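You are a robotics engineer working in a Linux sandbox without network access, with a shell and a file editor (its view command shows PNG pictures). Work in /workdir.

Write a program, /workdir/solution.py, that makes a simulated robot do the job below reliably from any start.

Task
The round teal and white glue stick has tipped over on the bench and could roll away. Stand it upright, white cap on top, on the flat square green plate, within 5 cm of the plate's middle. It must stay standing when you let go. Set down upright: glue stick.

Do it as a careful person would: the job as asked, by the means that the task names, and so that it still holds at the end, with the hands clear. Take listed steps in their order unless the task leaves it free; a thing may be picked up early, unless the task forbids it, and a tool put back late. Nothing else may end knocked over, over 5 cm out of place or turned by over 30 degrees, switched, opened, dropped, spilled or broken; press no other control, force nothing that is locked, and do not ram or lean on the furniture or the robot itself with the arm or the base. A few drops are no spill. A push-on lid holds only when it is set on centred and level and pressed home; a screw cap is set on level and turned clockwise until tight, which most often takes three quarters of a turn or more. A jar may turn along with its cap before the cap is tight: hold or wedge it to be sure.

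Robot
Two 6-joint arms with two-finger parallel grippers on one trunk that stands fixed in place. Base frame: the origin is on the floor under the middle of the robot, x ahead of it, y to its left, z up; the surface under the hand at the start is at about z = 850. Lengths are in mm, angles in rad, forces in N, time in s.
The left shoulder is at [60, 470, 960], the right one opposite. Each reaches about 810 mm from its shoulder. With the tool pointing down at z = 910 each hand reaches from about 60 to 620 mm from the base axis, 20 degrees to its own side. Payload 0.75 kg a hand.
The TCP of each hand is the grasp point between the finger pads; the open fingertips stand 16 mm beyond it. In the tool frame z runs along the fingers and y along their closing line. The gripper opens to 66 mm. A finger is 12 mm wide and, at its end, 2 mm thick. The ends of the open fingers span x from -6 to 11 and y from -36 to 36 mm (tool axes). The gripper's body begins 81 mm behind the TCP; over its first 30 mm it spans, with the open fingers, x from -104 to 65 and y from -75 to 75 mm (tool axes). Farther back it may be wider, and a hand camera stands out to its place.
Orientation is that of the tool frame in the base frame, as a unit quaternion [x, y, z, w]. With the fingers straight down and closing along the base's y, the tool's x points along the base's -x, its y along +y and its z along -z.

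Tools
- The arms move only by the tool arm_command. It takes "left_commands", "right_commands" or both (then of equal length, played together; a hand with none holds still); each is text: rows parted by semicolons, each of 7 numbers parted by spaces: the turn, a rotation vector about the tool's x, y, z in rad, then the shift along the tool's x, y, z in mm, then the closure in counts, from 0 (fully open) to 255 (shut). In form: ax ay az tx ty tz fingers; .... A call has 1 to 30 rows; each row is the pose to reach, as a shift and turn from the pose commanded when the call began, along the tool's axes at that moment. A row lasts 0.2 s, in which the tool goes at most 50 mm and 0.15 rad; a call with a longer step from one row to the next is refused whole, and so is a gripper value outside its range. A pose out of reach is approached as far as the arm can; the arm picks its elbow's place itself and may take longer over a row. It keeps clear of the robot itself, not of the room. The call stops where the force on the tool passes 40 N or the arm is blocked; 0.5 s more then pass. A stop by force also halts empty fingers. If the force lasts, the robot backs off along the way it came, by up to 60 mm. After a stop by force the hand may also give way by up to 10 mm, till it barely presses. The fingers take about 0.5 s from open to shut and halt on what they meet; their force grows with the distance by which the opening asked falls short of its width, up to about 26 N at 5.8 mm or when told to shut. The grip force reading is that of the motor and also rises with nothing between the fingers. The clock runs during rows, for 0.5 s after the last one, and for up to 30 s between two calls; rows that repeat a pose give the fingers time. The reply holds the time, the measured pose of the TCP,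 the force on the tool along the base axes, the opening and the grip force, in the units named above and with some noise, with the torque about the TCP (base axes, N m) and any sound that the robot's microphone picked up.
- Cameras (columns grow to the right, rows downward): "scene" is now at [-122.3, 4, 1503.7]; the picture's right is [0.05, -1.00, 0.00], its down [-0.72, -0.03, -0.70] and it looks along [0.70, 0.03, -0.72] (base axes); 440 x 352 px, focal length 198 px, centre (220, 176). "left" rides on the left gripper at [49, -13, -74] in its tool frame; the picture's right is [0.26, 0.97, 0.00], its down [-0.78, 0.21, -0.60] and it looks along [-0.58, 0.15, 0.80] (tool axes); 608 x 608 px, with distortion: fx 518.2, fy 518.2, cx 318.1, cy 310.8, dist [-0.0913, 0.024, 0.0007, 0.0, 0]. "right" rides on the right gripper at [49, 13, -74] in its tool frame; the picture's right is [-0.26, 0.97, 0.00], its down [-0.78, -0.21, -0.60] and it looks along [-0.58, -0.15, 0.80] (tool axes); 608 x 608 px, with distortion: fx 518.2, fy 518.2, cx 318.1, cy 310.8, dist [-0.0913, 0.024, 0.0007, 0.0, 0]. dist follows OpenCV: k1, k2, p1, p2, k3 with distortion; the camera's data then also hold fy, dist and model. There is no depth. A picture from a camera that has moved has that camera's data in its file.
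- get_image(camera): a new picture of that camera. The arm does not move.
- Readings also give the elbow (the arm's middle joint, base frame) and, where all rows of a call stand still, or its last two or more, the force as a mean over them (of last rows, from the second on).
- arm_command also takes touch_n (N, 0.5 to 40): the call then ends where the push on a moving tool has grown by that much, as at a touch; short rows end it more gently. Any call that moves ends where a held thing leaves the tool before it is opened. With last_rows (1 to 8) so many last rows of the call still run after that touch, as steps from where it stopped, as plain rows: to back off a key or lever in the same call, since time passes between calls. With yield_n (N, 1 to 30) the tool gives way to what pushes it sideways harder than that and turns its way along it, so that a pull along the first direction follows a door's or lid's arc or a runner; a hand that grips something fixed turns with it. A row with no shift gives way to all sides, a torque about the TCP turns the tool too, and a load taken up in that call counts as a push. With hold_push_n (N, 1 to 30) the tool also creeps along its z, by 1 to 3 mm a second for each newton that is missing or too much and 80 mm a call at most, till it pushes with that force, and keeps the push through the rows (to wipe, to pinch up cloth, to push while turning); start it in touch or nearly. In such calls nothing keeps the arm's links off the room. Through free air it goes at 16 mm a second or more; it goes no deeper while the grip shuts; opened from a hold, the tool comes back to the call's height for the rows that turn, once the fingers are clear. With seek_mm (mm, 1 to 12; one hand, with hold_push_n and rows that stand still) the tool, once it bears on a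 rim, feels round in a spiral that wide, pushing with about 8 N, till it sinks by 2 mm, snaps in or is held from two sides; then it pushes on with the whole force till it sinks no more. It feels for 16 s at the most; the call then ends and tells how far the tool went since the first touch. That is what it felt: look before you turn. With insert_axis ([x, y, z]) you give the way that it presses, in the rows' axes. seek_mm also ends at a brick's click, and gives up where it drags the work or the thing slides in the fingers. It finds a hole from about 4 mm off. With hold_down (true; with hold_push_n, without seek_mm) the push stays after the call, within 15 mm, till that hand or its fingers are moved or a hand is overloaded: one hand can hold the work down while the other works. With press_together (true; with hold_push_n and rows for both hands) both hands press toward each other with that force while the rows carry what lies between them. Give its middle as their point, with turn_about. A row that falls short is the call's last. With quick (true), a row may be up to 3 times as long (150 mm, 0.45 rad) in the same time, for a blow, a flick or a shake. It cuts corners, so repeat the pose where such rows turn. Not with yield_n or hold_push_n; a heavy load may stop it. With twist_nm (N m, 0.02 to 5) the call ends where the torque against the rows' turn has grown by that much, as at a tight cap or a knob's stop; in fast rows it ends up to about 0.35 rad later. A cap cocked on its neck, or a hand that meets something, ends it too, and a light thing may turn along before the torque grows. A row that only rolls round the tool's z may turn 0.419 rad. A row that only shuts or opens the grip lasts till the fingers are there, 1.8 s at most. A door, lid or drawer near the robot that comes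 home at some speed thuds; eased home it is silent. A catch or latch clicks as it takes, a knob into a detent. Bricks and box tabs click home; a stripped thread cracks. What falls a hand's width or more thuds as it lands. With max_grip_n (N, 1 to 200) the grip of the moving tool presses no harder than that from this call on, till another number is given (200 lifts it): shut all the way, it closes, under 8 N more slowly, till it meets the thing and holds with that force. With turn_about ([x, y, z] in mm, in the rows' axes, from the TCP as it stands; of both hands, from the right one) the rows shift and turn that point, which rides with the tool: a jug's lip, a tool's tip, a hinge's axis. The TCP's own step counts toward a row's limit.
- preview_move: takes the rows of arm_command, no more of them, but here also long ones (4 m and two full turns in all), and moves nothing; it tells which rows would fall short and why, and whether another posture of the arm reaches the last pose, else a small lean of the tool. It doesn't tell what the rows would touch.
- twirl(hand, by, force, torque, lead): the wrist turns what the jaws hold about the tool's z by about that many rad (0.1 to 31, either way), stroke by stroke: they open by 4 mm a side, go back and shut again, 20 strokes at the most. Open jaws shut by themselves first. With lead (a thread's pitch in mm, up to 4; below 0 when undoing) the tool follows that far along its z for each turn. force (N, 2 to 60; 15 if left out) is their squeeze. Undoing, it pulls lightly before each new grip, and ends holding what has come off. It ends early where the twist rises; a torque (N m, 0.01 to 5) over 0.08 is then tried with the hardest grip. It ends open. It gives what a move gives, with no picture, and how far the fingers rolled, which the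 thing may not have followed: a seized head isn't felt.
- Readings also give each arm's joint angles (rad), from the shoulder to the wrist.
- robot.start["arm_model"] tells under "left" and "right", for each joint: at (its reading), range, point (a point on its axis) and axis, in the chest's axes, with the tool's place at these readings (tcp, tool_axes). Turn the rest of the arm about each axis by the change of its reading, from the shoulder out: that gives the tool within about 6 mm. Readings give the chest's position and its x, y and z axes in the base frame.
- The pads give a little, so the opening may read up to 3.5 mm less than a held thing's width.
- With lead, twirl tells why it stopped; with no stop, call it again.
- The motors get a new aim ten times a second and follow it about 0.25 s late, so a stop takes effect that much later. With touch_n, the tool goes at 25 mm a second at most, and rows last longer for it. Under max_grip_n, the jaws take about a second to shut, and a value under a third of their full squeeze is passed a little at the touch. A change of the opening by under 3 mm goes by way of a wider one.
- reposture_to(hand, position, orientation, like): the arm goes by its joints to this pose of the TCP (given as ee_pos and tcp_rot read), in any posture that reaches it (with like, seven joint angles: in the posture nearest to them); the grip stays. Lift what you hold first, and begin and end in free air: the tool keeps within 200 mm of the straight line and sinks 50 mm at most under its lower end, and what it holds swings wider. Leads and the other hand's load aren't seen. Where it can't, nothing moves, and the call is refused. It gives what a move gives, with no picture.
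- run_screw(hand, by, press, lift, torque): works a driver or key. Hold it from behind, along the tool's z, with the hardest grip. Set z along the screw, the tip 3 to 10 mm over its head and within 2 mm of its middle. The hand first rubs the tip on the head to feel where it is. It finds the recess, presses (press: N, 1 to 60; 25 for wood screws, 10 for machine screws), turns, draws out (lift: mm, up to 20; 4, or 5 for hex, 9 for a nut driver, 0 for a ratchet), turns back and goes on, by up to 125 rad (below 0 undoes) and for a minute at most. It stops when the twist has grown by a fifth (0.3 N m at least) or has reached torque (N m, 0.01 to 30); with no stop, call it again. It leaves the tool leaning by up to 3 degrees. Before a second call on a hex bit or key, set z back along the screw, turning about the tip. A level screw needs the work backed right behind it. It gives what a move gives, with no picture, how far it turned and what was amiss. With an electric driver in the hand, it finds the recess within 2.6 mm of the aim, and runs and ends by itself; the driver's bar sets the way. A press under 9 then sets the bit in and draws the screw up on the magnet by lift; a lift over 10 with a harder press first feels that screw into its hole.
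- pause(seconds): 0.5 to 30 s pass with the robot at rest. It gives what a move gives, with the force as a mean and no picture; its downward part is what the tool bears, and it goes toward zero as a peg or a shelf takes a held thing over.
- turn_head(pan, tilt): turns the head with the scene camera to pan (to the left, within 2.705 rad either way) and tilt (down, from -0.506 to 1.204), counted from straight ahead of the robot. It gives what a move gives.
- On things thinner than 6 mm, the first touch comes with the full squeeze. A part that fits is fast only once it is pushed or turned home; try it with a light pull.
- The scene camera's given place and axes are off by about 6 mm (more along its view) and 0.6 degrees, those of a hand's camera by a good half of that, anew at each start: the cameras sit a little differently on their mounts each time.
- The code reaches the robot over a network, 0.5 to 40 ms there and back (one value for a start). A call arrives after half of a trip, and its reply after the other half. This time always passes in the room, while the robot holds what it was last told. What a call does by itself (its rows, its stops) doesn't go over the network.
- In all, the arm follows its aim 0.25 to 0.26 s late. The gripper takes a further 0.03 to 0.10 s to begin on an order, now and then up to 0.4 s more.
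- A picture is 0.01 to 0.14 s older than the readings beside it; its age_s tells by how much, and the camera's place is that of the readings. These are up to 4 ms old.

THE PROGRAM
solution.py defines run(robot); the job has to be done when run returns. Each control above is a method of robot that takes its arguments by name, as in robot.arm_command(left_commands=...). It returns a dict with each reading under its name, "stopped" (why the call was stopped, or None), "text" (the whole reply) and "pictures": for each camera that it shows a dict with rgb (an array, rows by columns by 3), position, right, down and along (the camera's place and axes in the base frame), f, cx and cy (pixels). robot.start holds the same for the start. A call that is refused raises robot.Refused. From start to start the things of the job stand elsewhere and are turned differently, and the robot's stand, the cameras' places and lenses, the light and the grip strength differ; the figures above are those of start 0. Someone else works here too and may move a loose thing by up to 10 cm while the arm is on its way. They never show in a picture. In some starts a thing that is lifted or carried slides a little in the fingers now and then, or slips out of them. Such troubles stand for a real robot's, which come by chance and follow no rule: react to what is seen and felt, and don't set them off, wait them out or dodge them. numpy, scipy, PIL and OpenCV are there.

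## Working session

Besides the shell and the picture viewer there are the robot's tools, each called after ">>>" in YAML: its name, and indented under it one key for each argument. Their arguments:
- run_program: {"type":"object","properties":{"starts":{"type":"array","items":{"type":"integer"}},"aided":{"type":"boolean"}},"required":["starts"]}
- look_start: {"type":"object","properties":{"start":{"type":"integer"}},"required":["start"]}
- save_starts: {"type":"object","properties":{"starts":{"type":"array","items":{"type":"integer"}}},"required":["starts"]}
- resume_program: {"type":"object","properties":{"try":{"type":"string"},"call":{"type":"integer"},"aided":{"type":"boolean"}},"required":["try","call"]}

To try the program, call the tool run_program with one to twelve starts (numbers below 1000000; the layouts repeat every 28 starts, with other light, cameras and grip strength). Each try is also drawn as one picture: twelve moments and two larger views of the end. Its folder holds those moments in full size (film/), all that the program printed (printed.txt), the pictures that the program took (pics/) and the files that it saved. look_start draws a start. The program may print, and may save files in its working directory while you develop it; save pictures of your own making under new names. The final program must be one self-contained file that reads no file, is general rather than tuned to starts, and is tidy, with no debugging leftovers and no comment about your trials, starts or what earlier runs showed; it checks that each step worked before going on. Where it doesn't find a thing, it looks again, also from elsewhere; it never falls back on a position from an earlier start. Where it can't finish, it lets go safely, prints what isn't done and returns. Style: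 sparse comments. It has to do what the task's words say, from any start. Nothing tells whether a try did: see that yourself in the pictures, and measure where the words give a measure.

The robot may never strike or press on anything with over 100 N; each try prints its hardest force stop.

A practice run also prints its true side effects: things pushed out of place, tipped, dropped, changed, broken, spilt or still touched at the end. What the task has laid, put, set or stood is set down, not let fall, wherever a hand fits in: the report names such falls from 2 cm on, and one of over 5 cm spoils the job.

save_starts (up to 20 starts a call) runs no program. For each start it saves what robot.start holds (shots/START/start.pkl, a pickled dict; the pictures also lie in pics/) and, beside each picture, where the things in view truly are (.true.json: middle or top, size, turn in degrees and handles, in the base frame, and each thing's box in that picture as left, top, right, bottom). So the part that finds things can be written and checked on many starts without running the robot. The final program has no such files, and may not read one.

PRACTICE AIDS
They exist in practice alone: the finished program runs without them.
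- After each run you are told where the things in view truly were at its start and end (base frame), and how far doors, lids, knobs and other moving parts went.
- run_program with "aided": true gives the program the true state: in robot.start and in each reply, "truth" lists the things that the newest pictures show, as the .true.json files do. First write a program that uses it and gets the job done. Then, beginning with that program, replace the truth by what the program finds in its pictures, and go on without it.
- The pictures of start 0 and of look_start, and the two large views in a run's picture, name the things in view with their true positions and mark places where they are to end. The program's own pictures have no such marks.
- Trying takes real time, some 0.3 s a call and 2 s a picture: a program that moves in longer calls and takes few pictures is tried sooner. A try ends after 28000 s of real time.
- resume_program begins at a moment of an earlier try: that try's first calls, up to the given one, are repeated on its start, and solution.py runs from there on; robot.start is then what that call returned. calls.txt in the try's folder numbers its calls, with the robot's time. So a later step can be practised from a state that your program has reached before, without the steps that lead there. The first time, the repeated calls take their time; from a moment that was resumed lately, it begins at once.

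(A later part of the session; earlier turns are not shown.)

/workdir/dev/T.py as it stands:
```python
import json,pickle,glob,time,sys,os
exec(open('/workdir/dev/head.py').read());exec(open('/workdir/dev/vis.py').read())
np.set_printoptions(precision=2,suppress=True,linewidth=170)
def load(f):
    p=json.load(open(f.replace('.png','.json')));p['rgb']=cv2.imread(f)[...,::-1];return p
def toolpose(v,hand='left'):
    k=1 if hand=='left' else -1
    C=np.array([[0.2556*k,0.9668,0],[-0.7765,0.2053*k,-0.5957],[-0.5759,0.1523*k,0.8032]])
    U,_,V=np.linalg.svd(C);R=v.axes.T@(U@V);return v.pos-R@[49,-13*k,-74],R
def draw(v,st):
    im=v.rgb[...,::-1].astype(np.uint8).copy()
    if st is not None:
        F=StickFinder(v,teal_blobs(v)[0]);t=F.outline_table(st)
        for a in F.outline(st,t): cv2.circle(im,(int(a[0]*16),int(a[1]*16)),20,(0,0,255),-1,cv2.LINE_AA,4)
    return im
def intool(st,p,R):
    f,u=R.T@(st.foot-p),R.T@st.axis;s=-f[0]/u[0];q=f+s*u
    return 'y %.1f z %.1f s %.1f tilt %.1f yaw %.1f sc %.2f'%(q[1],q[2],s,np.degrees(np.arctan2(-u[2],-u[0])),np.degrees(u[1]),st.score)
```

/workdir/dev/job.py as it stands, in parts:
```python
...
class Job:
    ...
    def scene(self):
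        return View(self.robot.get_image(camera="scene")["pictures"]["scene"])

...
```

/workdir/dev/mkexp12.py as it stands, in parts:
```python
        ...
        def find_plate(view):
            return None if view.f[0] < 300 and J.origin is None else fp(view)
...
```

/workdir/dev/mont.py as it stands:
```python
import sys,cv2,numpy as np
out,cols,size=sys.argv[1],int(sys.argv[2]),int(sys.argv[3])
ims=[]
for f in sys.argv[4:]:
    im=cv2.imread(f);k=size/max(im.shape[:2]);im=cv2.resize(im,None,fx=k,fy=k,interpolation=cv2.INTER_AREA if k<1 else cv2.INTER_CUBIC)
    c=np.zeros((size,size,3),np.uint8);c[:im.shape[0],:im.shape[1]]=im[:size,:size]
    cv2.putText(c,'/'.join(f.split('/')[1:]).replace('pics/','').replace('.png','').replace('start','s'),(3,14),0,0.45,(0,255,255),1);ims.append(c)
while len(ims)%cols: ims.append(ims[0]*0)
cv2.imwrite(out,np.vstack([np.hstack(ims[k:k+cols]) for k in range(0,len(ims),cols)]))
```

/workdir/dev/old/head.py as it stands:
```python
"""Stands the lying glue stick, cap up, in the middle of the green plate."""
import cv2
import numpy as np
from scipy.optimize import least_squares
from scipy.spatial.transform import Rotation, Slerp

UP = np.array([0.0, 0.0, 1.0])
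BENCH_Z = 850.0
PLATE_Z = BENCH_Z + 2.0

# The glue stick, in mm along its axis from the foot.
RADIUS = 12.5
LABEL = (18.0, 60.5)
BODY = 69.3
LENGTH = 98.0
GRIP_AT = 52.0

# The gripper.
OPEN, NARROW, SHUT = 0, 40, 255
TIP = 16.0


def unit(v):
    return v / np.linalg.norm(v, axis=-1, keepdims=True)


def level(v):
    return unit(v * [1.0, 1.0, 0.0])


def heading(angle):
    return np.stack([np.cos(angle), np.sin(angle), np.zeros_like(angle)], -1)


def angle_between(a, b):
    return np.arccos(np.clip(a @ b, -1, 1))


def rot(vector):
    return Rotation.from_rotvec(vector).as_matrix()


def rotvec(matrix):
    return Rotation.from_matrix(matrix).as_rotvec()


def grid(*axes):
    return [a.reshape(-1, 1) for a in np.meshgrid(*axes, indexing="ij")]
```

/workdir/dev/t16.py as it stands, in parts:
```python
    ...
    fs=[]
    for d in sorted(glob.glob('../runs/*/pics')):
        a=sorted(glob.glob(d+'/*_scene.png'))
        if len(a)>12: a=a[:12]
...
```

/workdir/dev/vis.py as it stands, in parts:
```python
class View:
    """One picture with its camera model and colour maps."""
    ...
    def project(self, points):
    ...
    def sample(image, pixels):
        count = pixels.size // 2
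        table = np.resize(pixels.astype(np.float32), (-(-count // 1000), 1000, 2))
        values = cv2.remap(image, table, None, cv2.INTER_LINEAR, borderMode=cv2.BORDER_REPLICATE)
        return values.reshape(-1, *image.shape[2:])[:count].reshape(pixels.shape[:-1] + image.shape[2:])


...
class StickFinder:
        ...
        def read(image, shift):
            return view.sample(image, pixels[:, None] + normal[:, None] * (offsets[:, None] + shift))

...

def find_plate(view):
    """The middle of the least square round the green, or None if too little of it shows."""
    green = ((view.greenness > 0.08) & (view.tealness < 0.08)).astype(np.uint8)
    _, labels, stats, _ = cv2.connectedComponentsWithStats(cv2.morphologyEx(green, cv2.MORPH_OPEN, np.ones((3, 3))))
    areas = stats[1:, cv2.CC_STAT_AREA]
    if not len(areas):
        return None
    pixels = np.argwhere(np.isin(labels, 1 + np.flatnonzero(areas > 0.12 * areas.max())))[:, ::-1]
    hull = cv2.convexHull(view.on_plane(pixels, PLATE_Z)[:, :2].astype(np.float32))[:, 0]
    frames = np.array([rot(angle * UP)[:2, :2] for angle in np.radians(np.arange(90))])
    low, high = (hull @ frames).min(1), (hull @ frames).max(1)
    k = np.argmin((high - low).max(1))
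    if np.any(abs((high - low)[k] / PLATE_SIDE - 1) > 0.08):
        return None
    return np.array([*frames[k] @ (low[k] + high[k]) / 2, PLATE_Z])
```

>>> run_program:
  starts: [136,147,148,149,150,151,152,153,154,155]

```text
start 136: the program ran to its end; ended at 103 s after 91 calls; force stops 0; side effects: none; picture: runs/040_start136/film.png
truly, at the start (base frame, mm): glue stick middle [474.0, 270.0, 863.0], turned 33.0 degrees; smooth build plate middle [399.0, -109.0, 851.0], turned -168.0 degrees; funnel middle [327.0, 188.0, 912.0], turned -89.0 degrees; glue stick cap middle [454.0, 301.0, 863.0], turned 33.0 degrees; cured resin cover middle [580.0, 170.0, 858.0], turned -101.0 degrees; resin bracket middle [595.0, 340.0, 870.0], turned -114.0 degrees
truly, at the end (base frame, mm): glue stick middle [399.0, -110.0, 898.0], turned 38.0 degrees; smooth build plate middle [399.0, -109.0, 851.0], turned -168.0 degrees; funnel middle [327.0, 188.0, 912.0], turned -89.0 degrees; resin gear middle [595.0, 520.0, 867.0], turned -90.0 degrees; resin bracket middle [595.0, 340.0, 870.0], turned -114.0 degrees; steel drip tray middle [635.0, 430.0, 860.0], turned -90.0 degrees; glue stick cap middle [399.0, -110.0, 935.0], turned 38.0 degrees; microfibre cloth middle [652.0, -482.0, 853.0], its own corners [[532.0, -359.0, 853.0], [527.0, -593.0, 854.0], [764.0, -600.0, 853.0], [769.0, -366.0, 853.0]], 100% lying open; resin knob middle [675.0, 430.0, 871.0], turned -78.0 degrees; worn build platform middle [620.0, -730.0, 895.0], turned -90.0 degrees
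truly, parts that move: top drawer unit drawer slides from 0 (shut) to 375 (open) mm: 0 at the start, 0 to 0 on the way, 0 at the end; second drawer unit drawer slides from 0 (shut) to 375 (open) mm: 0 at the start, 0 to 0 on the way, 0 at the end
Setback: the left arm's move ended early (stopped in row 11 (left hand): the held thing left the tool; the commanded pose is now the measured one)
Done: the glue stick stands in the middle of the green plate.

start 147: the program ran to its end; ended at 65 s after 60 calls; force stops 0; side effects: none; picture: runs/040_start147/film.png
truly, at the start (base frame, mm): glue stick middle [474.0, 270.0, 863.0], turned 33.0 degrees; smooth build plate middle [391.0, -130.0, 851.0], turned 2.0 degrees; funnel middle [327.0, 188.0, 912.0], turned -89.0 degrees; glue stick cap middle [454.0, 301.0, 863.0], turned 33.0 degrees; cured resin cover middle [580.0, 170.0, 858.0], turned -101.0 degrees; resin bracket middle [595.0, 340.0, 870.0], turned -114.0 degrees
truly, at the end (base frame, mm): glue stick middle [378.0, -130.0, 898.0], turned -53.0 degrees; smooth build plate middle [391.0, -130.0, 851.0], turned 2.0 degrees; funnel middle [327.0, 188.0, 912.0], turned -89.0 degrees; resin gear middle [595.0, 520.0, 867.0], turned -90.0 degrees; glue stick cap middle [378.0, -130.0, 935.0], turned -53.0 degrees; resin bracket middle [595.0, 340.0, 870.0], turned -114.0 degrees; steel drip tray middle [635.0, 430.0, 860.0], turned -90.0 degrees; microfibre cloth middle [652.0, -482.0, 853.0], its own corners [[532.0, -359.0, 853.0], [527.0, -593.0, 854.0], [764.0, -600.0, 853.0], [769.0, -366.0, 853.0]], 100% lying open; resin knob middle [675.0, 430.0, 871.0], turned -78.0 degrees; worn build platform middle [620.0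, -730.0, 895.0], turned -90.0 degrees
truly, parts that move: top drawer unit drawer slides from 0 (shut) to 375 (open) mm: 0 at the start, 0 to 0 on the way, 0 at the end; second drawer unit drawer slides from 0 (shut) to 375 (open) mm: 0 at the start, 0 to 0 on the way, 0 at the end
Done: the glue stick stands in the middle of the green plate.

start 148: the program ran to its end; ended at 70 s after 64 calls; force stops 0; side effects: none; picture: runs/040_start148/film.png
truly, at the start (base frame, mm): glue stick middle [474.0, 270.0, 863.0], turned 33.0 degrees; smooth build plate middle [439.0, -184.0, 851.0], turned 5.0 degrees; funnel middle [327.0, 188.0, 912.0], turned -89.0 degrees; glue stick cap middle [454.0, 301.0, 863.0], turned 33.0 degrees; cured resin cover middle [580.0, 170.0, 858.0], turned -101.0 degrees; resin bracket middle [595.0, 340.0, 870.0], turned -114.0 degrees
truly, at the end (base frame, mm): glue stick middle [442.0, -183.0, 898.0], turned -61.0 degrees; smooth build plate middle [439.0, -184.0, 851.0], turned 5.0 degrees; funnel middle [327.0, 188.0, 912.0], turned -89.0 degrees; glue stick cap middle [442.0, -183.0, 935.0], turned -61.0 degrees; resin gear middle [595.0, 520.0, 867.0], turned -90.0 degrees; resin bracket middle [595.0, 340.0, 870.0], turned -114.0 degrees; steel drip tray middle [635.0, 430.0, 860.0], turned -90.0 degrees; microfibre cloth middle [652.0, -482.0, 853.0], its own corners [[532.0, -359.0, 853.0], [527.0, -593.0, 854.0], [764.0, -600.0, 853.0], [769.0, -366.0, 853.0]], 100% lying open; resin knob middle [675.0, 430.0, 871.0], turned -78.0 degrees; worn build platform middle [620.0, -730.0, 895.0], turned -90.0 degrees
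truly, parts that move: top drawer unit drawer slides from 0 (shut) to 375 (open) mm: 0 at the start, 0 to 0 on the way, 0 at the end; second drawer unit drawer slides from 0 (shut) to 375 (open) mm: 0 at the start, 0 to 0 on the way, 0 at the end
Done: the glue stick stands in the middle of the green plate.

start 149: the program ran to its end; ended at 75 s after 70 calls; force stops 0; side effects: none; picture: runs/040_start149/film.png
truly, at the start (base frame, mm): glue stick middle [474.0, 270.0, 863.0], turned 33.0 degrees; smooth build plate middle [462.0, -92.0, 851.0], turned 95.0 degrees; funnel middle [327.0, 188.0, 912.0], turned -89.0 degrees; glue stick cap middle [454.0, 301.0, 863.0], turned 33.0 degrees; cured resin cover middle [580.0, 170.0, 858.0], turned -101.0 degrees; resin bracket middle [595.0, 340.0, 870.0], turned -114.0 degrees; steel drip tray middle [635.0, 430.0, 860.0], turned -90.0 degrees; resin gear middle [595.0, 520.0, 867.0], turned -90.0 degrees; resin knob middle [675.0, 430.0, 871.0], turned -78.0 degrees
truly, at the end (base frame, mm): glue stick middle [455.0, -105.0, 898.0], turned -47.0 degrees; smooth build plate middle [462.0, -92.0, 851.0], turned 95.0 degrees; funnel middle [327.0, 188.0, 912.0], turned -89.0 degrees; resin gear middle [595.0, 520.0, 867.0], turned -90.0 degrees; resin bracket middle [595.0, 340.0, 870.0], turned -114.0 degrees; steel drip tray middle [635.0, 430.0, 860.0], turned -90.0 degrees; microfibre cloth middle [652.0, -482.0, 853.0], its own corners [[532.0, -359.0, 853.0], [527.0, -593.0, 854.0], [764.0, -600.0, 853.0], [769.0, -366.0, 853.0]], 100% lying open; resin knob middle [675.0, 430.0, 871.0], turned -78.0 degrees; glue stick cap middle [455.0, -105.0, 935.0], turned -47.0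 degrees; worn build platform middle [620.0, -730.0, 895.0], turned -90.0 degrees
truly, parts that move: top drawer unit drawer slides from 0 (shut) to 375 (open) mm: 0 at the start, 0 to 0 on the way, 0 at the end; second drawer unit drawer slides from 0 (shut) to 375 (open) mm: 0 at the start, 0 to 0 on the way, 0 at the end
Done: the glue stick stands in the middle of the green plate.

start 150: the program ran to its end; ended at 75 s after 76 calls; force stops 0; side effects: none; picture: runs/040_start150/film.png
truly, at the start (base frame, mm): glue stick middle [474.0, 220.0, 863.0], turned 33.0 degrees; smooth build plate middle [448.0, -139.0, 851.0], turned 2.0 degrees; funnel middle [327.0, 138.0, 912.0], turned -89.0 degrees; resin gear middle [595.0, 470.0, 867.0], turned -90.0 degrees; blow gun trigger middle [702.0, 633.0, 862.0], turned to -0.0 degrees (shut 0.0, open 12.0)
truly, at the end (base frame, mm): glue stick middle [443.0, -151.0, 898.0], turned -50.0 degrees; smooth build plate middle [448.0, -139.0, 851.0], turned 2.0 degrees; resin gear middle [595.0, 470.0, 867.0], turned -90.0 degrees; glue stick cap middle [443.0, -151.0, 935.0], turned -50.0 degrees; funnel middle [327.0, 138.0, 912.0], turned -89.0 degrees; steel drip tray middle [635.0, 380.0, 860.0], turned -90.0 degrees; resin bracket middle [595.0, 290.0, 870.0], turned -114.0 degrees; microfibre cloth middle [652.0, -532.0, 853.0], its own corners [[532.0, -409.0, 853.0], [527.0, -643.0, 854.0], [764.0, -650.0, 853.0], [769.0, -416.0, 853.0]], 100% lying open; resin knob middle [675.0, 380.0, 871.0], turned -78.0 degrees
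truly, parts that move: blow gun trigger turns from 0 (shut) to 12 (open) degrees: -0 at the start, -0 to -0 on the way, -0 at the end; top drawer unit drawer slides from 0 (shut) to 375 (open) mm: 0 at the start, 0 to 0 on the way, 0 at the end; second drawer unit drawer slides from 0 (shut) to 375 (open) mm: 0 at the start, 0 to 0 on the way, 0 at the end
Done: the glue stick stands in the middle of the green plate.

start 151: the program ran to its end; ended at 75 s after 69 calls; force stops 0; side effects: none; picture: runs/040_start151/film.png
truly, at the start (base frame, mm): glue stick middle [424.0, 320.0, 863.0], turned 33.0 degrees; smooth build plate middle [374.0, -133.0, 851.0], turned -178.0 degrees; funnel middle [277.0, 238.0, 912.0], turned -89.0 degrees; glue stick cap middle [404.0, 351.0, 863.0], turned 33.0 degrees; cured resin cover middle [530.0, 220.0, 858.0], turned -101.0 degrees; resin bracket middle [545.0, 390.0, 870.0], turned -114.0 degrees; sanding block middle [670.0, 200.0, 865.0], turned -90.0 degrees; sponge middle [670.0, -20.0, 866.0]
truly, at the end (base frame, mm): glue stick middle [378.0, -131.0, 898.0], turned -55.0 degrees; smooth build plate middle [374.0, -133.0, 851.0], turned -178.0 degrees; funnel middle [277.0, 238.0, 912.0], turned -89.0 degrees; resin bracket middle [545.0, 390.0, 870.0], turned -114.0 degrees; resin gear middle [545.0, 570.0, 867.0], turned -90.0 degrees; steel drip tray middle [585.0, 480.0, 860.0], turned -90.0 degrees; microfibre cloth middle [602.0, -432.0, 853.0], its own corners [[482.0, -309.0, 853.0], [477.0, -543.0, 854.0], [714.0, -550.0, 853.0], [719.0, -316.0, 853.0]], 100% lying open; resin knob middle [625.0, 480.0, 871.0], turned -78.0 degrees; glue stick cap middle [378.0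, -131.0, 935.0], turned -55.0 degrees; worn build platform middle [570.0, -680.0, 895.0], turned -90.0 degrees; cured resin cover middle [530.0, 220.0, 858.0], turned -101.0 degrees
truly, parts that move: top drawer unit drawer slides from 0 (shut) to 375 (open) mm: 0 at the start, 0 to 0 on the way, 0 at the end
Done: the glue stick stands in the middle of the green plate.

start 152: the program ran to its end; ended at 70 s after 64 calls; force stops 0; side effects: none; picture: runs/040_start152/film.png
truly, at the start (base frame, mm): glue stick middle [424.0, 270.0, 863.0], turned 33.0 degrees; smooth build plate middle [350.0, -153.0, 851.0], turned -1.0 degrees; funnel middle [277.0, 188.0, 912.0], turned -89.0 degrees; glue stick cap middle [404.0, 301.0, 863.0], turned 33.0 degrees; cured resin cover middle [530.0, 170.0, 858.0], turned -101.0 degrees; resin bracket middle [545.0, 340.0, 870.0], turned -114.0 degrees
truly, at the end (base frame, mm): glue stick middle [331.0, -162.0, 898.0], turned -58.0 degrees; smooth build plate middle [350.0, -153.0, 851.0], turned -1.0 degrees; resin gear middle [545.0, 520.0, 867.0], turned -90.0 degrees; glue stick cap middle [331.0, -162.0, 935.0], turned -58.0 degrees; resin bracket middle [545.0, 340.0, 870.0], turned -114.0 degrees; funnel middle [277.0, 188.0, 912.0], turned -89.0 degrees; steel drip tray middle [585.0, 430.0, 860.0], turned -90.0 degrees; microfibre cloth middle [602.0, -482.0, 853.0], its own corners [[482.0, -359.0, 853.0], [477.0, -593.0, 854.0], [714.0, -600.0, 853.0], [719.0, -366.0, 853.0]], 100% lying open; resin knob middle [625.0, 430.0, 871.0], turned -78.0 degrees; worn build platform middle [570.0, -730.0, 895.0], turned -90.0 degrees; cured resin cover middle [530.0, 170.0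, 858.0], turned -101.0 degrees; blow gun middle [670.0, 705.0, 863.0], turned -90.0 degrees
truly, parts that move: blow gun trigger turns from 0 (shut) to 12 (open) degrees: -0 at the start, -0 to -0 on the way, -0 at the end; top drawer unit drawer slides from 0 (shut) to 375 (open) mm: 0 at the start, 0 to 0 on the way, 0 at the end
Done: the glue stick stands in the middle of the green plate.

start 153: the program ran to its end; ended at 298 s after 274 calls; force stops 0; side effects: none; picture: runs/040_start153/film.png
truly, at the start (base frame, mm): glue stick middle [474.0, 270.0, 863.0], turned 33.0 degrees; smooth build plate middle [419.0, -99.0, 851.0], turned -96.0 degrees; funnel middle [327.0, 188.0, 912.0], turned -89.0 degrees; glue stick cap middle [454.0, 301.0, 863.0], turned 33.0 degrees; cured resin cover middle [580.0, 170.0, 858.0], turned -101.0 degrees; resin bracket middle [595.0, 340.0, 870.0], turned -114.0 degrees
truly, at the end (base frame, mm): glue stick middle [429.0, -103.0, 898.0], turned -30.0 degrees; smooth build plate middle [419.0, -99.0, 851.0], turned -96.0 degrees; funnel middle [327.0, 188.0, 912.0], turned -89.0 degrees; resin gear middle [595.0, 520.0, 867.0], turned -90.0 degrees; resin bracket middle [595.0, 340.0, 870.0], turned -114.0 degrees; steel drip tray middle [635.0, 430.0, 860.0], turned -90.0 degrees; microfibre cloth middle [652.0, -482.0, 853.0], its own corners [[532.0, -359.0, 853.0], [527.0, -593.0, 854.0], [764.0, -600.0, 853.0], [769.0, -366.0, 853.0]], 100% lying open; glue stick cap middle [429.0, -103.0, 935.0], turned -30.0 degrees; resin knob middle [675.0, 430.0, 871.0], turned -78.0 degrees; worn build platform middle [620.0, -730.0, 895.0], turned -90.0 degrees
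truly, parts that move: top drawer unit drawer slides from 0 (shut) to 375 (open) mm: 0 at the start, 0 to 0 on the way, 0 at the end; second drawer unit drawer slides from 0 (shut) to 375 (open) mm: 0 at the start, 0 to 0 on the way, 0 at the end; blow gun trigger turns from 0 (shut) to 12 (open) degrees: -0 at the start, -0 to -0 on the way, -0 at the end
Setback: the glue stick slid toward the fingertips
Setback: the glue stick slid toward the fingertips
Done: the glue stick stands in the middle of the green plate.

start 154: the program ran to its end; ended at 73 s after 67 calls; force stops 0; side effects: none; picture: runs/040_start154/film.png
truly, at the start (base frame, mm): glue stick middle [424.0, 270.0, 863.0], turned 33.0 degrees; smooth build plate middle [388.0, -151.0, 851.0], turned -98.0 degrees; funnel middle [277.0, 188.0, 912.0], turned -89.0 degrees; glue stick cap middle [404.0, 301.0, 863.0], turned 33.0 degrees; cured resin cover middle [530.0, 170.0, 858.0], turned -101.0 degrees; resin bracket middle [545.0, 340.0, 870.0], turned -114.0 degrees
truly, at the end (base frame, mm): glue stick middle [376.0, -160.0, 898.0], turned -55.0 degrees; smooth build plate middle [388.0, -151.0, 851.0], turned -98.0 degrees; resin gear middle [545.0, 520.0, 867.0], turned -90.0 degrees; resin bracket middle [545.0, 340.0, 870.0], turned -114.0 degrees; funnel middle [277.0, 188.0, 912.0], turned -89.0 degrees; glue stick cap middle [376.0, -160.0, 935.0], turned -55.0 degrees; steel drip tray middle [585.0, 430.0, 860.0], turned -90.0 degrees; microfibre cloth middle [602.0, -482.0, 853.0], its own corners [[482.0, -359.0, 853.0], [477.0, -593.0, 854.0], [714.0, -600.0, 853.0], [719.0, -366.0, 853.0]], 100% lying open; resin knob middle [625.0,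 430.0, 871.0], turned -78.0 degrees; worn build platform middle [570.0, -730.0, 895.0], turned -90.0 degrees; cured resin cover middle [530.0, 170.0, 858.0], turned -101.0 degrees; blow gun middle [670.0, 705.0, 863.0], turned -90.0 degrees
truly, parts that move: top drawer unit drawer slides from 0 (shut) to 375 (open) mm: 0 at the start, 0 to 0 on the way, 0 at the end
Done: the glue stick stands in the middle of the green plate.

start 155: the program ran to its end; ended at 110 s after 98 calls; force stops 0; side effects: none; picture: runs/040_start155/film.png
truly, at the start (base frame, mm): glue stick middle [424.0, 270.0, 863.0], turned 33.0 degrees; smooth build plate middle [332.0, -128.0, 851.0], turned 95.0 degrees; funnel middle [277.0, 188.0, 912.0], turned -89.0 degrees; glue stick cap middle [404.0, 301.0, 863.0], turned 33.0 degrees; cured resin cover middle [530.0, 170.0, 858.0], turned -101.0 degrees; resin bracket middle [545.0, 340.0, 870.0], turned -114.0 degrees
truly, at the end (base frame, mm): glue stick middle [352.0, -124.0, 898.0], turned -55.0 degrees; smooth build plate middle [332.0, -128.0, 851.0], turned 95.0 degrees; resin gear middle [545.0, 520.0, 867.0], turned -90.0 degrees; funnel middle [277.0, 188.0, 912.0], turned -89.0 degrees; resin bracket middle [545.0, 340.0, 870.0], turned -114.0 degrees; steel drip tray middle [585.0, 430.0, 860.0], turned -90.0 degrees; microfibre cloth middle [602.0, -482.0, 853.0], its own corners [[482.0, -359.0, 853.0], [477.0, -593.0, 854.0], [714.0, -600.0, 853.0], [719.0, -366.0, 853.0]], 100% lying open; resin knob middle [625.0, 430.0, 871.0], turned -78.0 degrees; glue stick cap middle [352.0, -124.0, 935.0], turned -55.0 degrees; worn build platform middle [570.0, -730.0, 895.0],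 turned -90.0 degrees; cured resin cover middle [532.0, 170.0, 858.0], turned -101.0 degrees; blow gun middle [670.0, 705.0, 863.0], turned -90.0 degrees
truly, parts that move: top drawer unit drawer slides from 0 (shut) to 375 (open) mm: 0 at the start, 0 to 0 on the way, 0 at the end; blow gun trigger turns from 0 (shut) to 12 (open) degrees: -0 at the start, -0 to -0 on the way, -0 at the end
Setback: the left arm's move ended early (stopped in row 4 (left hand): the held thing left the tool; the commanded pose is now the measured one)
Done: the glue stick stands in the middle of the green plate.
```

View /workdir/runs/040_start153/film.png

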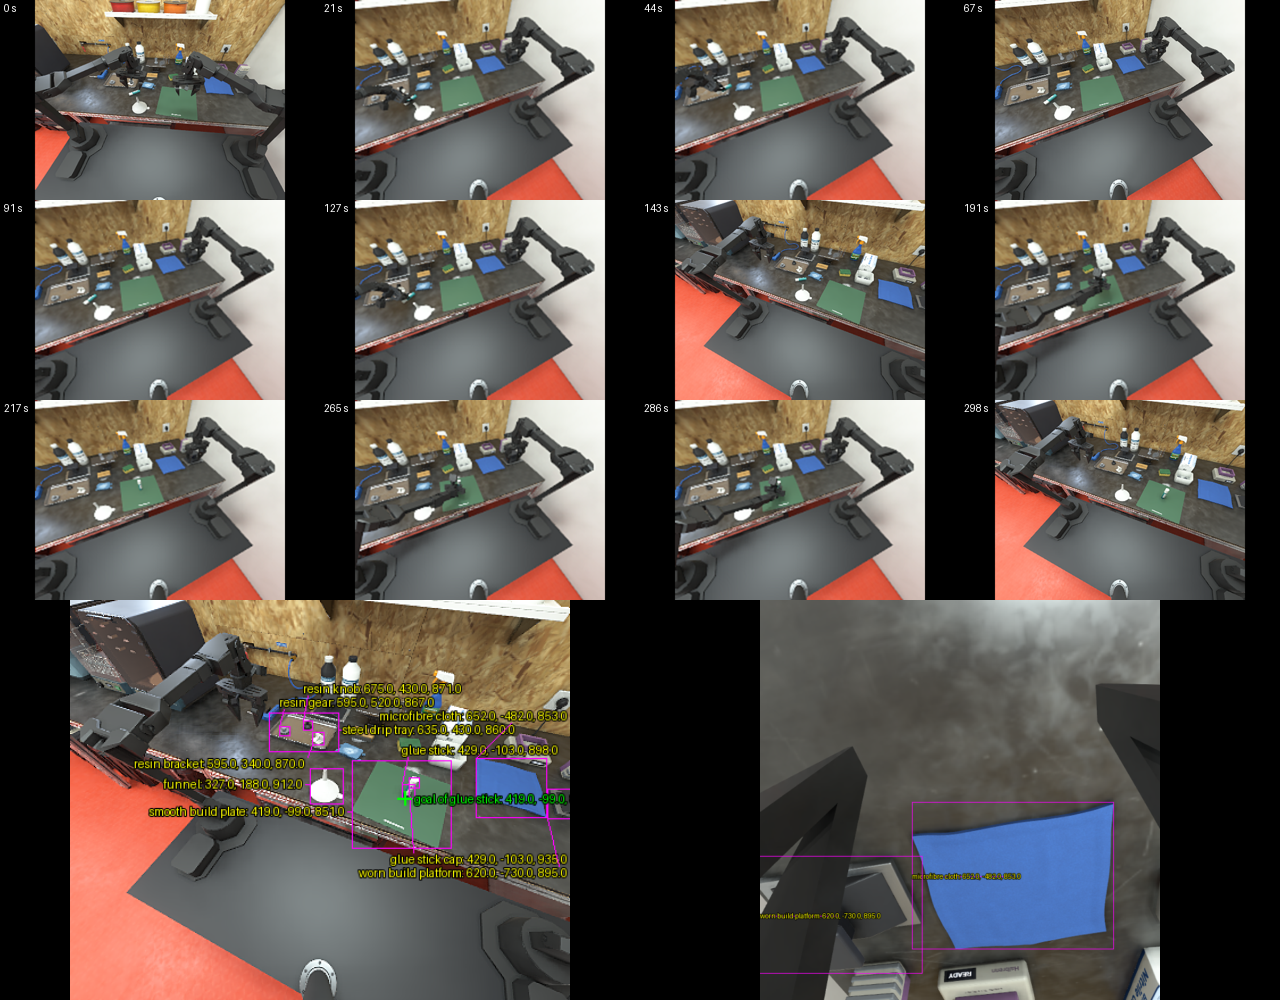

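```bash
cd /workdir; ls runs/040_start153/pics/*.png | xargs -n1 basename | sed 's/.png//' | tr '\n' ' '; echo;  ls runs/040_start155/pics/*.png | xargs -n1 basename | sed 's/.png//' | tr '\n' ' '
```

```text
000_left 000_right 000_scene 005_scene 007_scene 009_scene 011_left 014_left 016_left 018_left 043_left 047_left 050_left 053_left 069_scene 071_scene 073_scene 075_left 077_left 080_left 082_left 085_left 087_left 091_right 095_left 098_left 100_left 124_left 128_left 130_left 133_left 149_scene 151_scene 153_scene 155_left 157_left 160_left 162_left 186_left 189_left 191_left 194_left 196_left 198_left 200_left 202_left 205_left 206_scene 208_left 209_scene 211_left 231_left 235_scene 237_scene 239_scene 241_left 243_left 245_left 247_left 250_left 252_left 255_right 257_right 261_left 263_left 265_left 267_left 271_left 273_left 275_left 276_scene 278_left 279_scene 281_left 302_left 305_scene 307_scene 
000_left 000_right 000_scene 005_scene 007_left 010_left 012_left 030_left 034_left 041_scene 043_left 046_left 048_left 066_left 070_left 073_left 075_left 077_left 080_left 082_left 084_left 087_left 088_scene 090_left 112_left 116_scene 
```

```bash
cd /workdir/dev; cat > t19.py <<'E'
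from T import *
d='../runs/040_start153/pics/'
ims=[]
for f in sorted(glob.glob(d+'*scene.png')):
    v=View(load(f));pl=find_plate(v)
    px=v.project(np.array([[419+a,-99+b,852.] for a in (-100,0,100) for b in (-100,0,100)]))
    print(f[-13:],pl,'green',v.sample(v.greenness,px).round(2)[[0,2,6,8]],'teal',v.sample(v.tealness,px).round(2)[[0,2,6,8]], v.sample(v.smooth,px)[0])
    if f[-13:-10] in('005','007','209','237'):
        g=((v.greenness>0.08)&(v.tealness<0.08)).astype(np.uint8)
        g=cv2.morphologyEx(g,cv2.MORPH_OPEN,np.ones((3,3)))
        im=v.rgb[...,::-1].astype(np.uint8).copy();o=im.copy();o[g>0]=(255,0,255)
        ims.append(np.hstack([im,o]))
cv2.imwrite('m.png',cv2.resize(np.vstack([np.hstack(ims[:2]),np.hstack(ims[2:])]),None,fx=1,fy=1))
E
python3 t19.py
```

```text
000_scene.png None green [0.18 0.18 0.18 0.18] teal [-0.    0.02  0.03  0.02] [ 72.34 102.24  82.29]
005_scene.png None green [0.17 0.16 0.18 0.17] teal [0.02 0.03 0.02 0.03] [ 90.1  133.17 108.3 ]
007_scene.png None green [0.18 0.17 0.18 0.18] teal [0.02 0.03 0.02 0.02] [ 88.7  132.57 107.34]
009_scene.png None green [0.16 0.17 0.18 0.17] teal [0.03 0.02 0.02 0.02] [ 91.92 134.77 111.12]
069_scene.png None green [0.17 0.17 0.18 0.18] teal [0.02 0.02 0.02 0.02] [ 90.34 133.79 108.9 ]
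071_scene.png None green [0.18 0.17 0.18 0.18] teal [0.02 0.03 0.02 0.02] [ 88.82 132.34 107.29]
073_scene.png None green [0.17 0.17 0.18 0.18] teal [0.02 0.03 0.02 0.03] [ 91.19 135.61 110.19]
149_scene.png None green [0.17 0.17 0.18 0.18] teal [0.03 0.03 0.02 0.02] [ 90.16 134.03 109.21]
151_scene.png None green [0.17 0.17 0.18 0.18] teal [0.03 0.03 0.02 0.02] [ 88.88 132.49 107.87]
153_scene.png None green [0.17 0.17 0.19 0.18] teal [0.02 0.03 0.02 0.02] [ 91.04 134.89 109.56]
206_scene.png [437.8  -92.25 852.  ] green [0.18 0.17 0.18 0.1 ] teal [0.02 0.02 0.02 0.03] [ 83.   122.45  98.85]
209_scene.png None green [ 0.18  0.17  0.18 -0.01] teal [0.02 0.01 0.02 0.01] [ 89.69 134.09 108.68]
235_scene.png None green [0.17 0.17 0.18 0.17] teal [0.03 0.03 0.02 0.02] [ 90.43 133.85 109.33]
237_scene.png None green [0.17 0.17 0.18 0.18] teal [0.03 0.03 0.02 0.03] [ 89.58 132.84 108.64]
239_scene.png None green [0.17 0.17 0.19 0.18] teal [0.02 0.02 0.02 0.02] [ 91.57 135.66 110.62]
276_scene.png [436.83 -92.07 852.  ] green [ 0.17  0.17  0.18 -0.01] teal [0.02 0.01 0.02 0.03] [ 90.14 133.37 108.78]
279_scene.png None green [ 0.17  0.16  0.18 -0.02] teal [0.02 0.02 0.02 0.02] [ 89.73 132.53 108.17]
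305_scene.png None green [0.17 0.17 0.18 0.18] teal [0.03 0.03 0.02 0.02] [ 90.1  133.41 109.1 ]
307_scene.png [430.38 -90.91 852.  ] green [0.17 0.17 0.19 0.17] teal [0.03 0.02 0.02 0.03] [ 89.68 133.32 109.11]
```

View /workdir/dev/m.png

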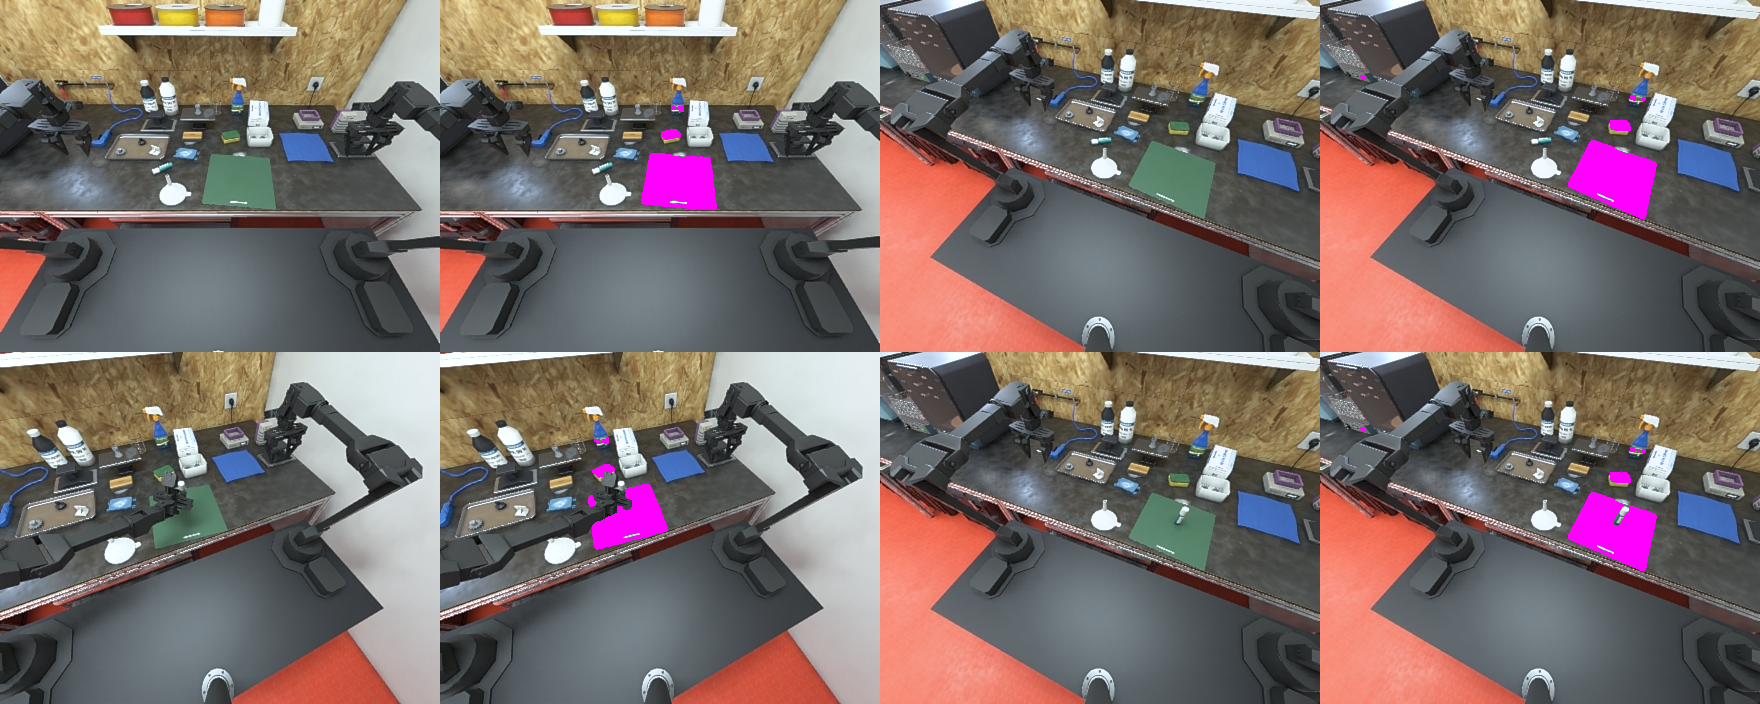

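```bash
cd /workdir/dev; cat > t20.py <<'E'
from T import *
import inspect
src=open('vis.py').read();src=src[src.index('def find_plate'):]
exec(src.replace('def find_plate','def sides').replace('    if np.any(abs(','    return (high - low)[k], frames[k] @ (low[k] + high[k]) / 2\n    if np.any(abs('))
first={};occl=[]
for d in sorted(glob.glob('../runs/*/pics')):
    s=int(d.split('start')[1].split('/')[0])
    a=sorted(glob.glob(d+'/*_scene.png'))
    if len(a)>1 and '005_scene' in a[1] and s not in first:
        first[s]=sides(View(load(a[1])))
S=np.array([first[s][0] for s in first]);print(len(S),np.percentile(S.max(1),[0,5,25,50,75,95,100]),np.percentile(S.min(1),[0,5,25,50,75,95,100]),np.percentile(S.max(1)-S.min(1),[50,95,100]))
print([(s,first[s][0].round()) for s in first if first[s][0].max()>326 or first[s][0].min()<302])
for f in sorted(glob.glob('../runs/040_start153/pics/*scene.png')): print(f[-13:],*sides(View(load(f))))
E
python3 t20.py; python3 -c "
import json;print([o for o in json.load(open('../shots/0/pics/000_scene.true.json')) if 'plate' in str(o)][:1])" | cut -c1-400
```

```text
83 [305.95 315.29 319.84 322.77 326.62 332.47 338.47] [304.94 313.93 317.48 319.93 322.58 328.75 332.59] [2.65 6.58 8.09]
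[(10, array([332., 329.])), (4, array([330., 326.])), (8, array([327., 326.])), (15, array([330., 328.])), (20, array([322., 326.])), (23, array([323., 330.])), (101, array([333., 329.])), (102, array([333., 331.])), (113, array([332., 324.])), (115, array([330., 326.])), (117, array([325., 328.])), (122, array([327., 321.])), (123, array([332., 331.])), (125, array([322., 327.])), (127, array([327., 322.])), (129, array([327., 325.])), (131, array([324., 332.])), (134, array([326., 333.])), (137, array([329., 327.])), (144, array([329., 322.])), (148, array([327., 324.])), (149, array([332., 326.])), (153, array([333., 338.]))]
000_scene.png [331.09 339.74] [433.74 -89.2 ]
005_scene.png [332.59 338.47] [434.61 -89.38]
007_scene.png [329.11 335.53] [430.93 -90.99]
009_scene.png [333.55 340.58] [439.83 -90.66]
069_scene.png [332.05 337.67] [434.65 -89.73]
071_scene.png [329.31 335.97] [431.02 -90.79]
073_scene.png [331.62 341.11] [441.05 -92.05]
149_scene.png [332.22 337.76] [434.86 -90.24]
151_scene.png [329.8  336.56] [431.27 -90.59]
153_scene.png [333.51 339.76] [439.35 -90.16]
206_scene.png [330.53 334.62] [437.8  -92.25]
209_scene.png [334.81 334.96] [437.11 -92.02]
235_scene.png [336.09 337.74] [432.88 -90.01]
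237_scene.png [328.5  336.35] [431.27 -92.24]
239_scene.png [332.03 340.6 ] [440.76 -92.45]
276_scene.png [334.31 333.96] [436.83 -92.07]
279_scene.png [334.31 335.73] [437.72 -92.13]
305_scene.png [332.34 337.97] [434.48 -89.39]
307_scene.png [329.4  334.53] [430.38 -90.91]
[]
```

```bash
cd /workdir/dev; cat > t21.py <<'E'
from T import *
src=open('vis.py').read();src=src[src.index('def find_plate'):]
exec(src.replace('def find_plate','def sides').replace('    if np.any(abs(','    return (high - low)[k], frames[k] @ (low[k] + high[k]) / 2\n    if np.any(abs('))
print('hand views')
for d,t,hi in (('040_start153',(419,-99),300),('038_start21',(336,-146),63)):
    for f in sorted(glob.glob(f'../runs/{d}/pics/*.png')):
        if 'scene' in f or int(f.split('/')[-1][:3])>hi: continue
        v=View(load(f))
        if v.pos[2]<1170: continue
        r=sides(v)
        if r is not None and r[0].min()>250: print(d,f.split('/')[-1],r[0].round(),(r[1]-t).round())
rows=[]
for d in sorted(glob.glob('../runs/*/pics')):
    a=sorted(glob.glob(d+'/*_scene.png'))[:10]
    if len(a)<3 or '005_scene' not in a[1]: continue
    ref=sides(View(load(a[1])))
    for f in a[2:]:
        r=sides(View(load(f)));rows.append((r[0].min(),r[0].max(),np.linalg.norm(r[1]-ref[1]),f))
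A=np.array([r[:3] for r in rows]);print(len(A))
for name,ok in (('old',(A[:,0]>285)&(A[:,1]<335)),('new',(A[:,0]>288)&(A[:,1]<365)&(A[:,1]-A[:,0]<22))):
    print(name,ok.sum(),np.percentile(A[ok,2],[50,95,99,100]))
print([ (np.round(r[:3]),r[3][8:]) for r in rows if r[2]>8 or r[1]-r[0]>14 or r[0]<295])
E
python3 t21.py
```

```text
hand views
040_start153 011_left.png [328. 326.] [ -4. -35.]
040_start153 091_right.png [322. 316.] [-5. 18.]
040_start153 155_left.png [327. 326.] [ -5. -34.]
040_start153 255_right.png [322. 316.] [-5. 20.]
038_start21 011_left.png [283. 286.] [-2. -7.]
038_start21 014_left.png [392. 393.] [137.  28.]
038_start21 028_right.png [315. 273.] [-13. -16.]
038_start21 035_right.png [267. 266.] [  3. -55.]
038_start21 062_right.png [313. 313.] [-16.  -7.]
430
old 422 [ 0.78  4.2  10.3  53.64]
new 430 [ 0.79  4.72 10.28 53.64]
[(array([327., 329.,  11.]), '020_start4/pics/145_scene.png'), (array([310., 311.,  39.]), '020_start4/pics/164_scene.png'), (array([298., 300.,  51.]), '020_start4/pics/192_scene.png'), (array([296., 296.,  54.]), '020_start4/pics/202_scene.png'), (array([326., 328.,  10.]), '020_start4/pics/212_scene.png'), (array([327., 328.,  10.]), '020_start4/pics/226_scene.png'), (array([324., 324.,   9.]), '038_start1/pics/007_scene.png'), (array([323., 323.,   9.]), '038_start1/pics/065_scene.png'), (array([314., 320.,   9.]), '038_start3/pics/007_scene.png')]
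```

```bash
cd /workdir; P=runs/020_start4/pics; python3 dev/mont.py dev/m.png 4 440 $P/005_scene.png $P/164_scene.png $P/192_scene.png $P/202_scene.png
```

```text
(no output)
```

View /workdir/dev/m.png

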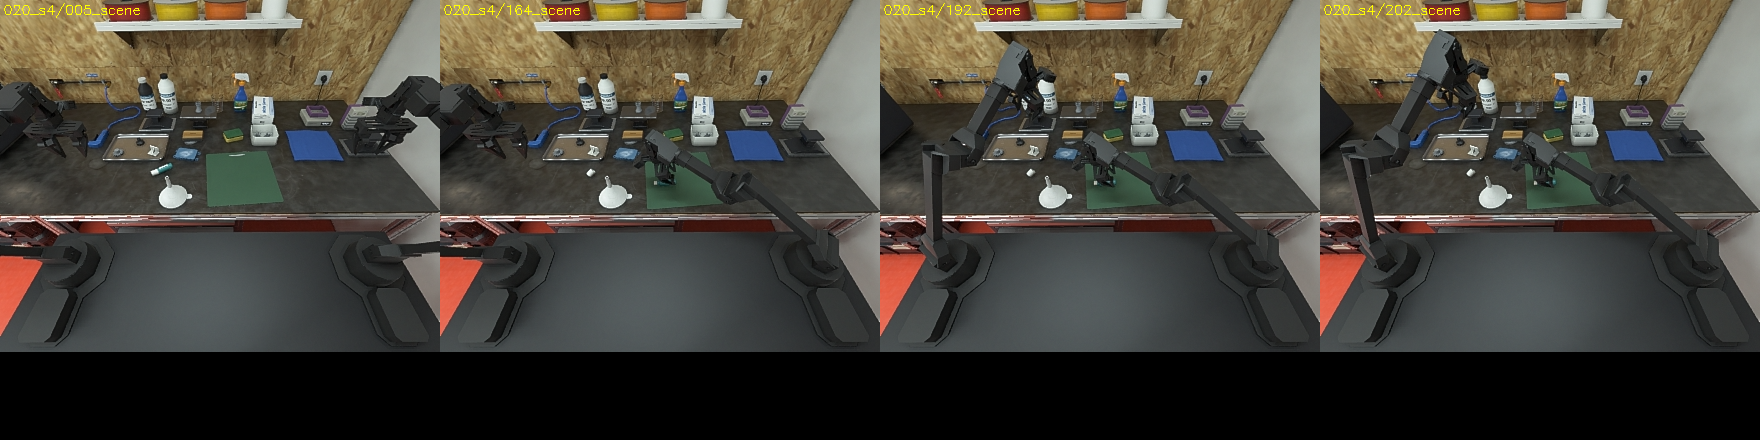

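```bash
cd /workdir/dev; cat > t22.py <<'E'
from T import *
src=open('vis.py').read();src=src[src.index('def find_plate'):]
exec(src.replace('def find_plate','def sides').replace('    if np.any(abs(','    return (high - low)[k].max(), cv2.contourArea(hull)/(high - low)[k].max()**2, frames[k] @ (low[k] + high[k]) / 2\n    if np.any(abs('))
rows=[];refs=[]
for d in sorted(glob.glob('../runs/*/pics')):
    a=sorted(glob.glob(d+'/*_scene.png'))[:14]
    if len(a)<3 or '005_scene' not in a[1]: continue
    ref=sides(View(load(a[1])));refs.append(ref[:2])
    for f in a[2:]:
        r=sides(View(load(f)));rows.append((r[0],r[1],np.linalg.norm(r[2]-ref[2]),f))
A=np.array([r[:3] for r in rows]);print(len(A),np.percentile(refs,[0,50,100],axis=0))
for lo,hi in ((0,.6),(.6,.65),(.65,.7),(.7,.75),(.75,.8),(.8,.85),(.85,.9),(.9,1.1)):
    m=(A[:,1]>=lo)&(A[:,1]<hi)
    if m.any(): print(lo,hi,m.sum(),np.percentile(A[m,2],[50,90,100]))
print([(np.round(r[:3],2),r[3][8:]) for r in rows if r[2]>12])
for f in ('040_start153/pics/011_left','040_start153/pics/091_right','038_start21/pics/011_left','038_start21/pics/062_right','038_start21/pics/028_right','038_start21/pics/035_right'): print(f,sides(View(load(f'../runs/{f}.png'))))
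E
python3 t22.py
```

```text
440 [[305.95   0.94]
 [322.85   0.97]
 [338.47   0.99]]
0.65 0.7 1 [4.29 4.29 4.29]
0.7 0.75 35 [ 1.49  4.79 53.64]
0.75 0.8 62 [1.66 3.95 6.41]
0.8 0.85 33 [1.56 3.31 5.35]
0.85 0.9 10 [ 1.37 10.3  10.36]
0.9 1.1 299 [ 0.51  2.77 10.59]
[(array([311.01,   0.72,  38.54]), '020_start4/pics/164_scene.png'), (array([299.97,   0.7 ,  51.47]), '020_start4/pics/192_scene.png'), (array([295.99,   0.7 ,  53.64]), '020_start4/pics/202_scene.png')]
040_start153/pics/011_left (np.float64(328.06732472826945), np.float64(0.6953357034241587), array([ 414.92, -133.52]))
040_start153/pics/091_right (np.float64(321.56101144241563), np.float64(0.7352338551990758), array([414.07, -80.81]))
038_start21/pics/011_left (np.float64(286.01669597710645), np.float64(0.6951055305846617), array([ 334.05, -152.97]))
038_start21/pics/062_right (np.float64(312.97884798049927), np.float64(0.8677837055810047), array([ 319.62, -152.81]))
038_start21/pics/028_right (np.float64(314.6317596435547), np.float64(0.7328878035617807), array([ 323.34, -161.61]))
038_start21/pics/035_right (np.float64(267.29112619742415), np.float64(0.2946271129038204), array([ 339.  , -201.46]))
```

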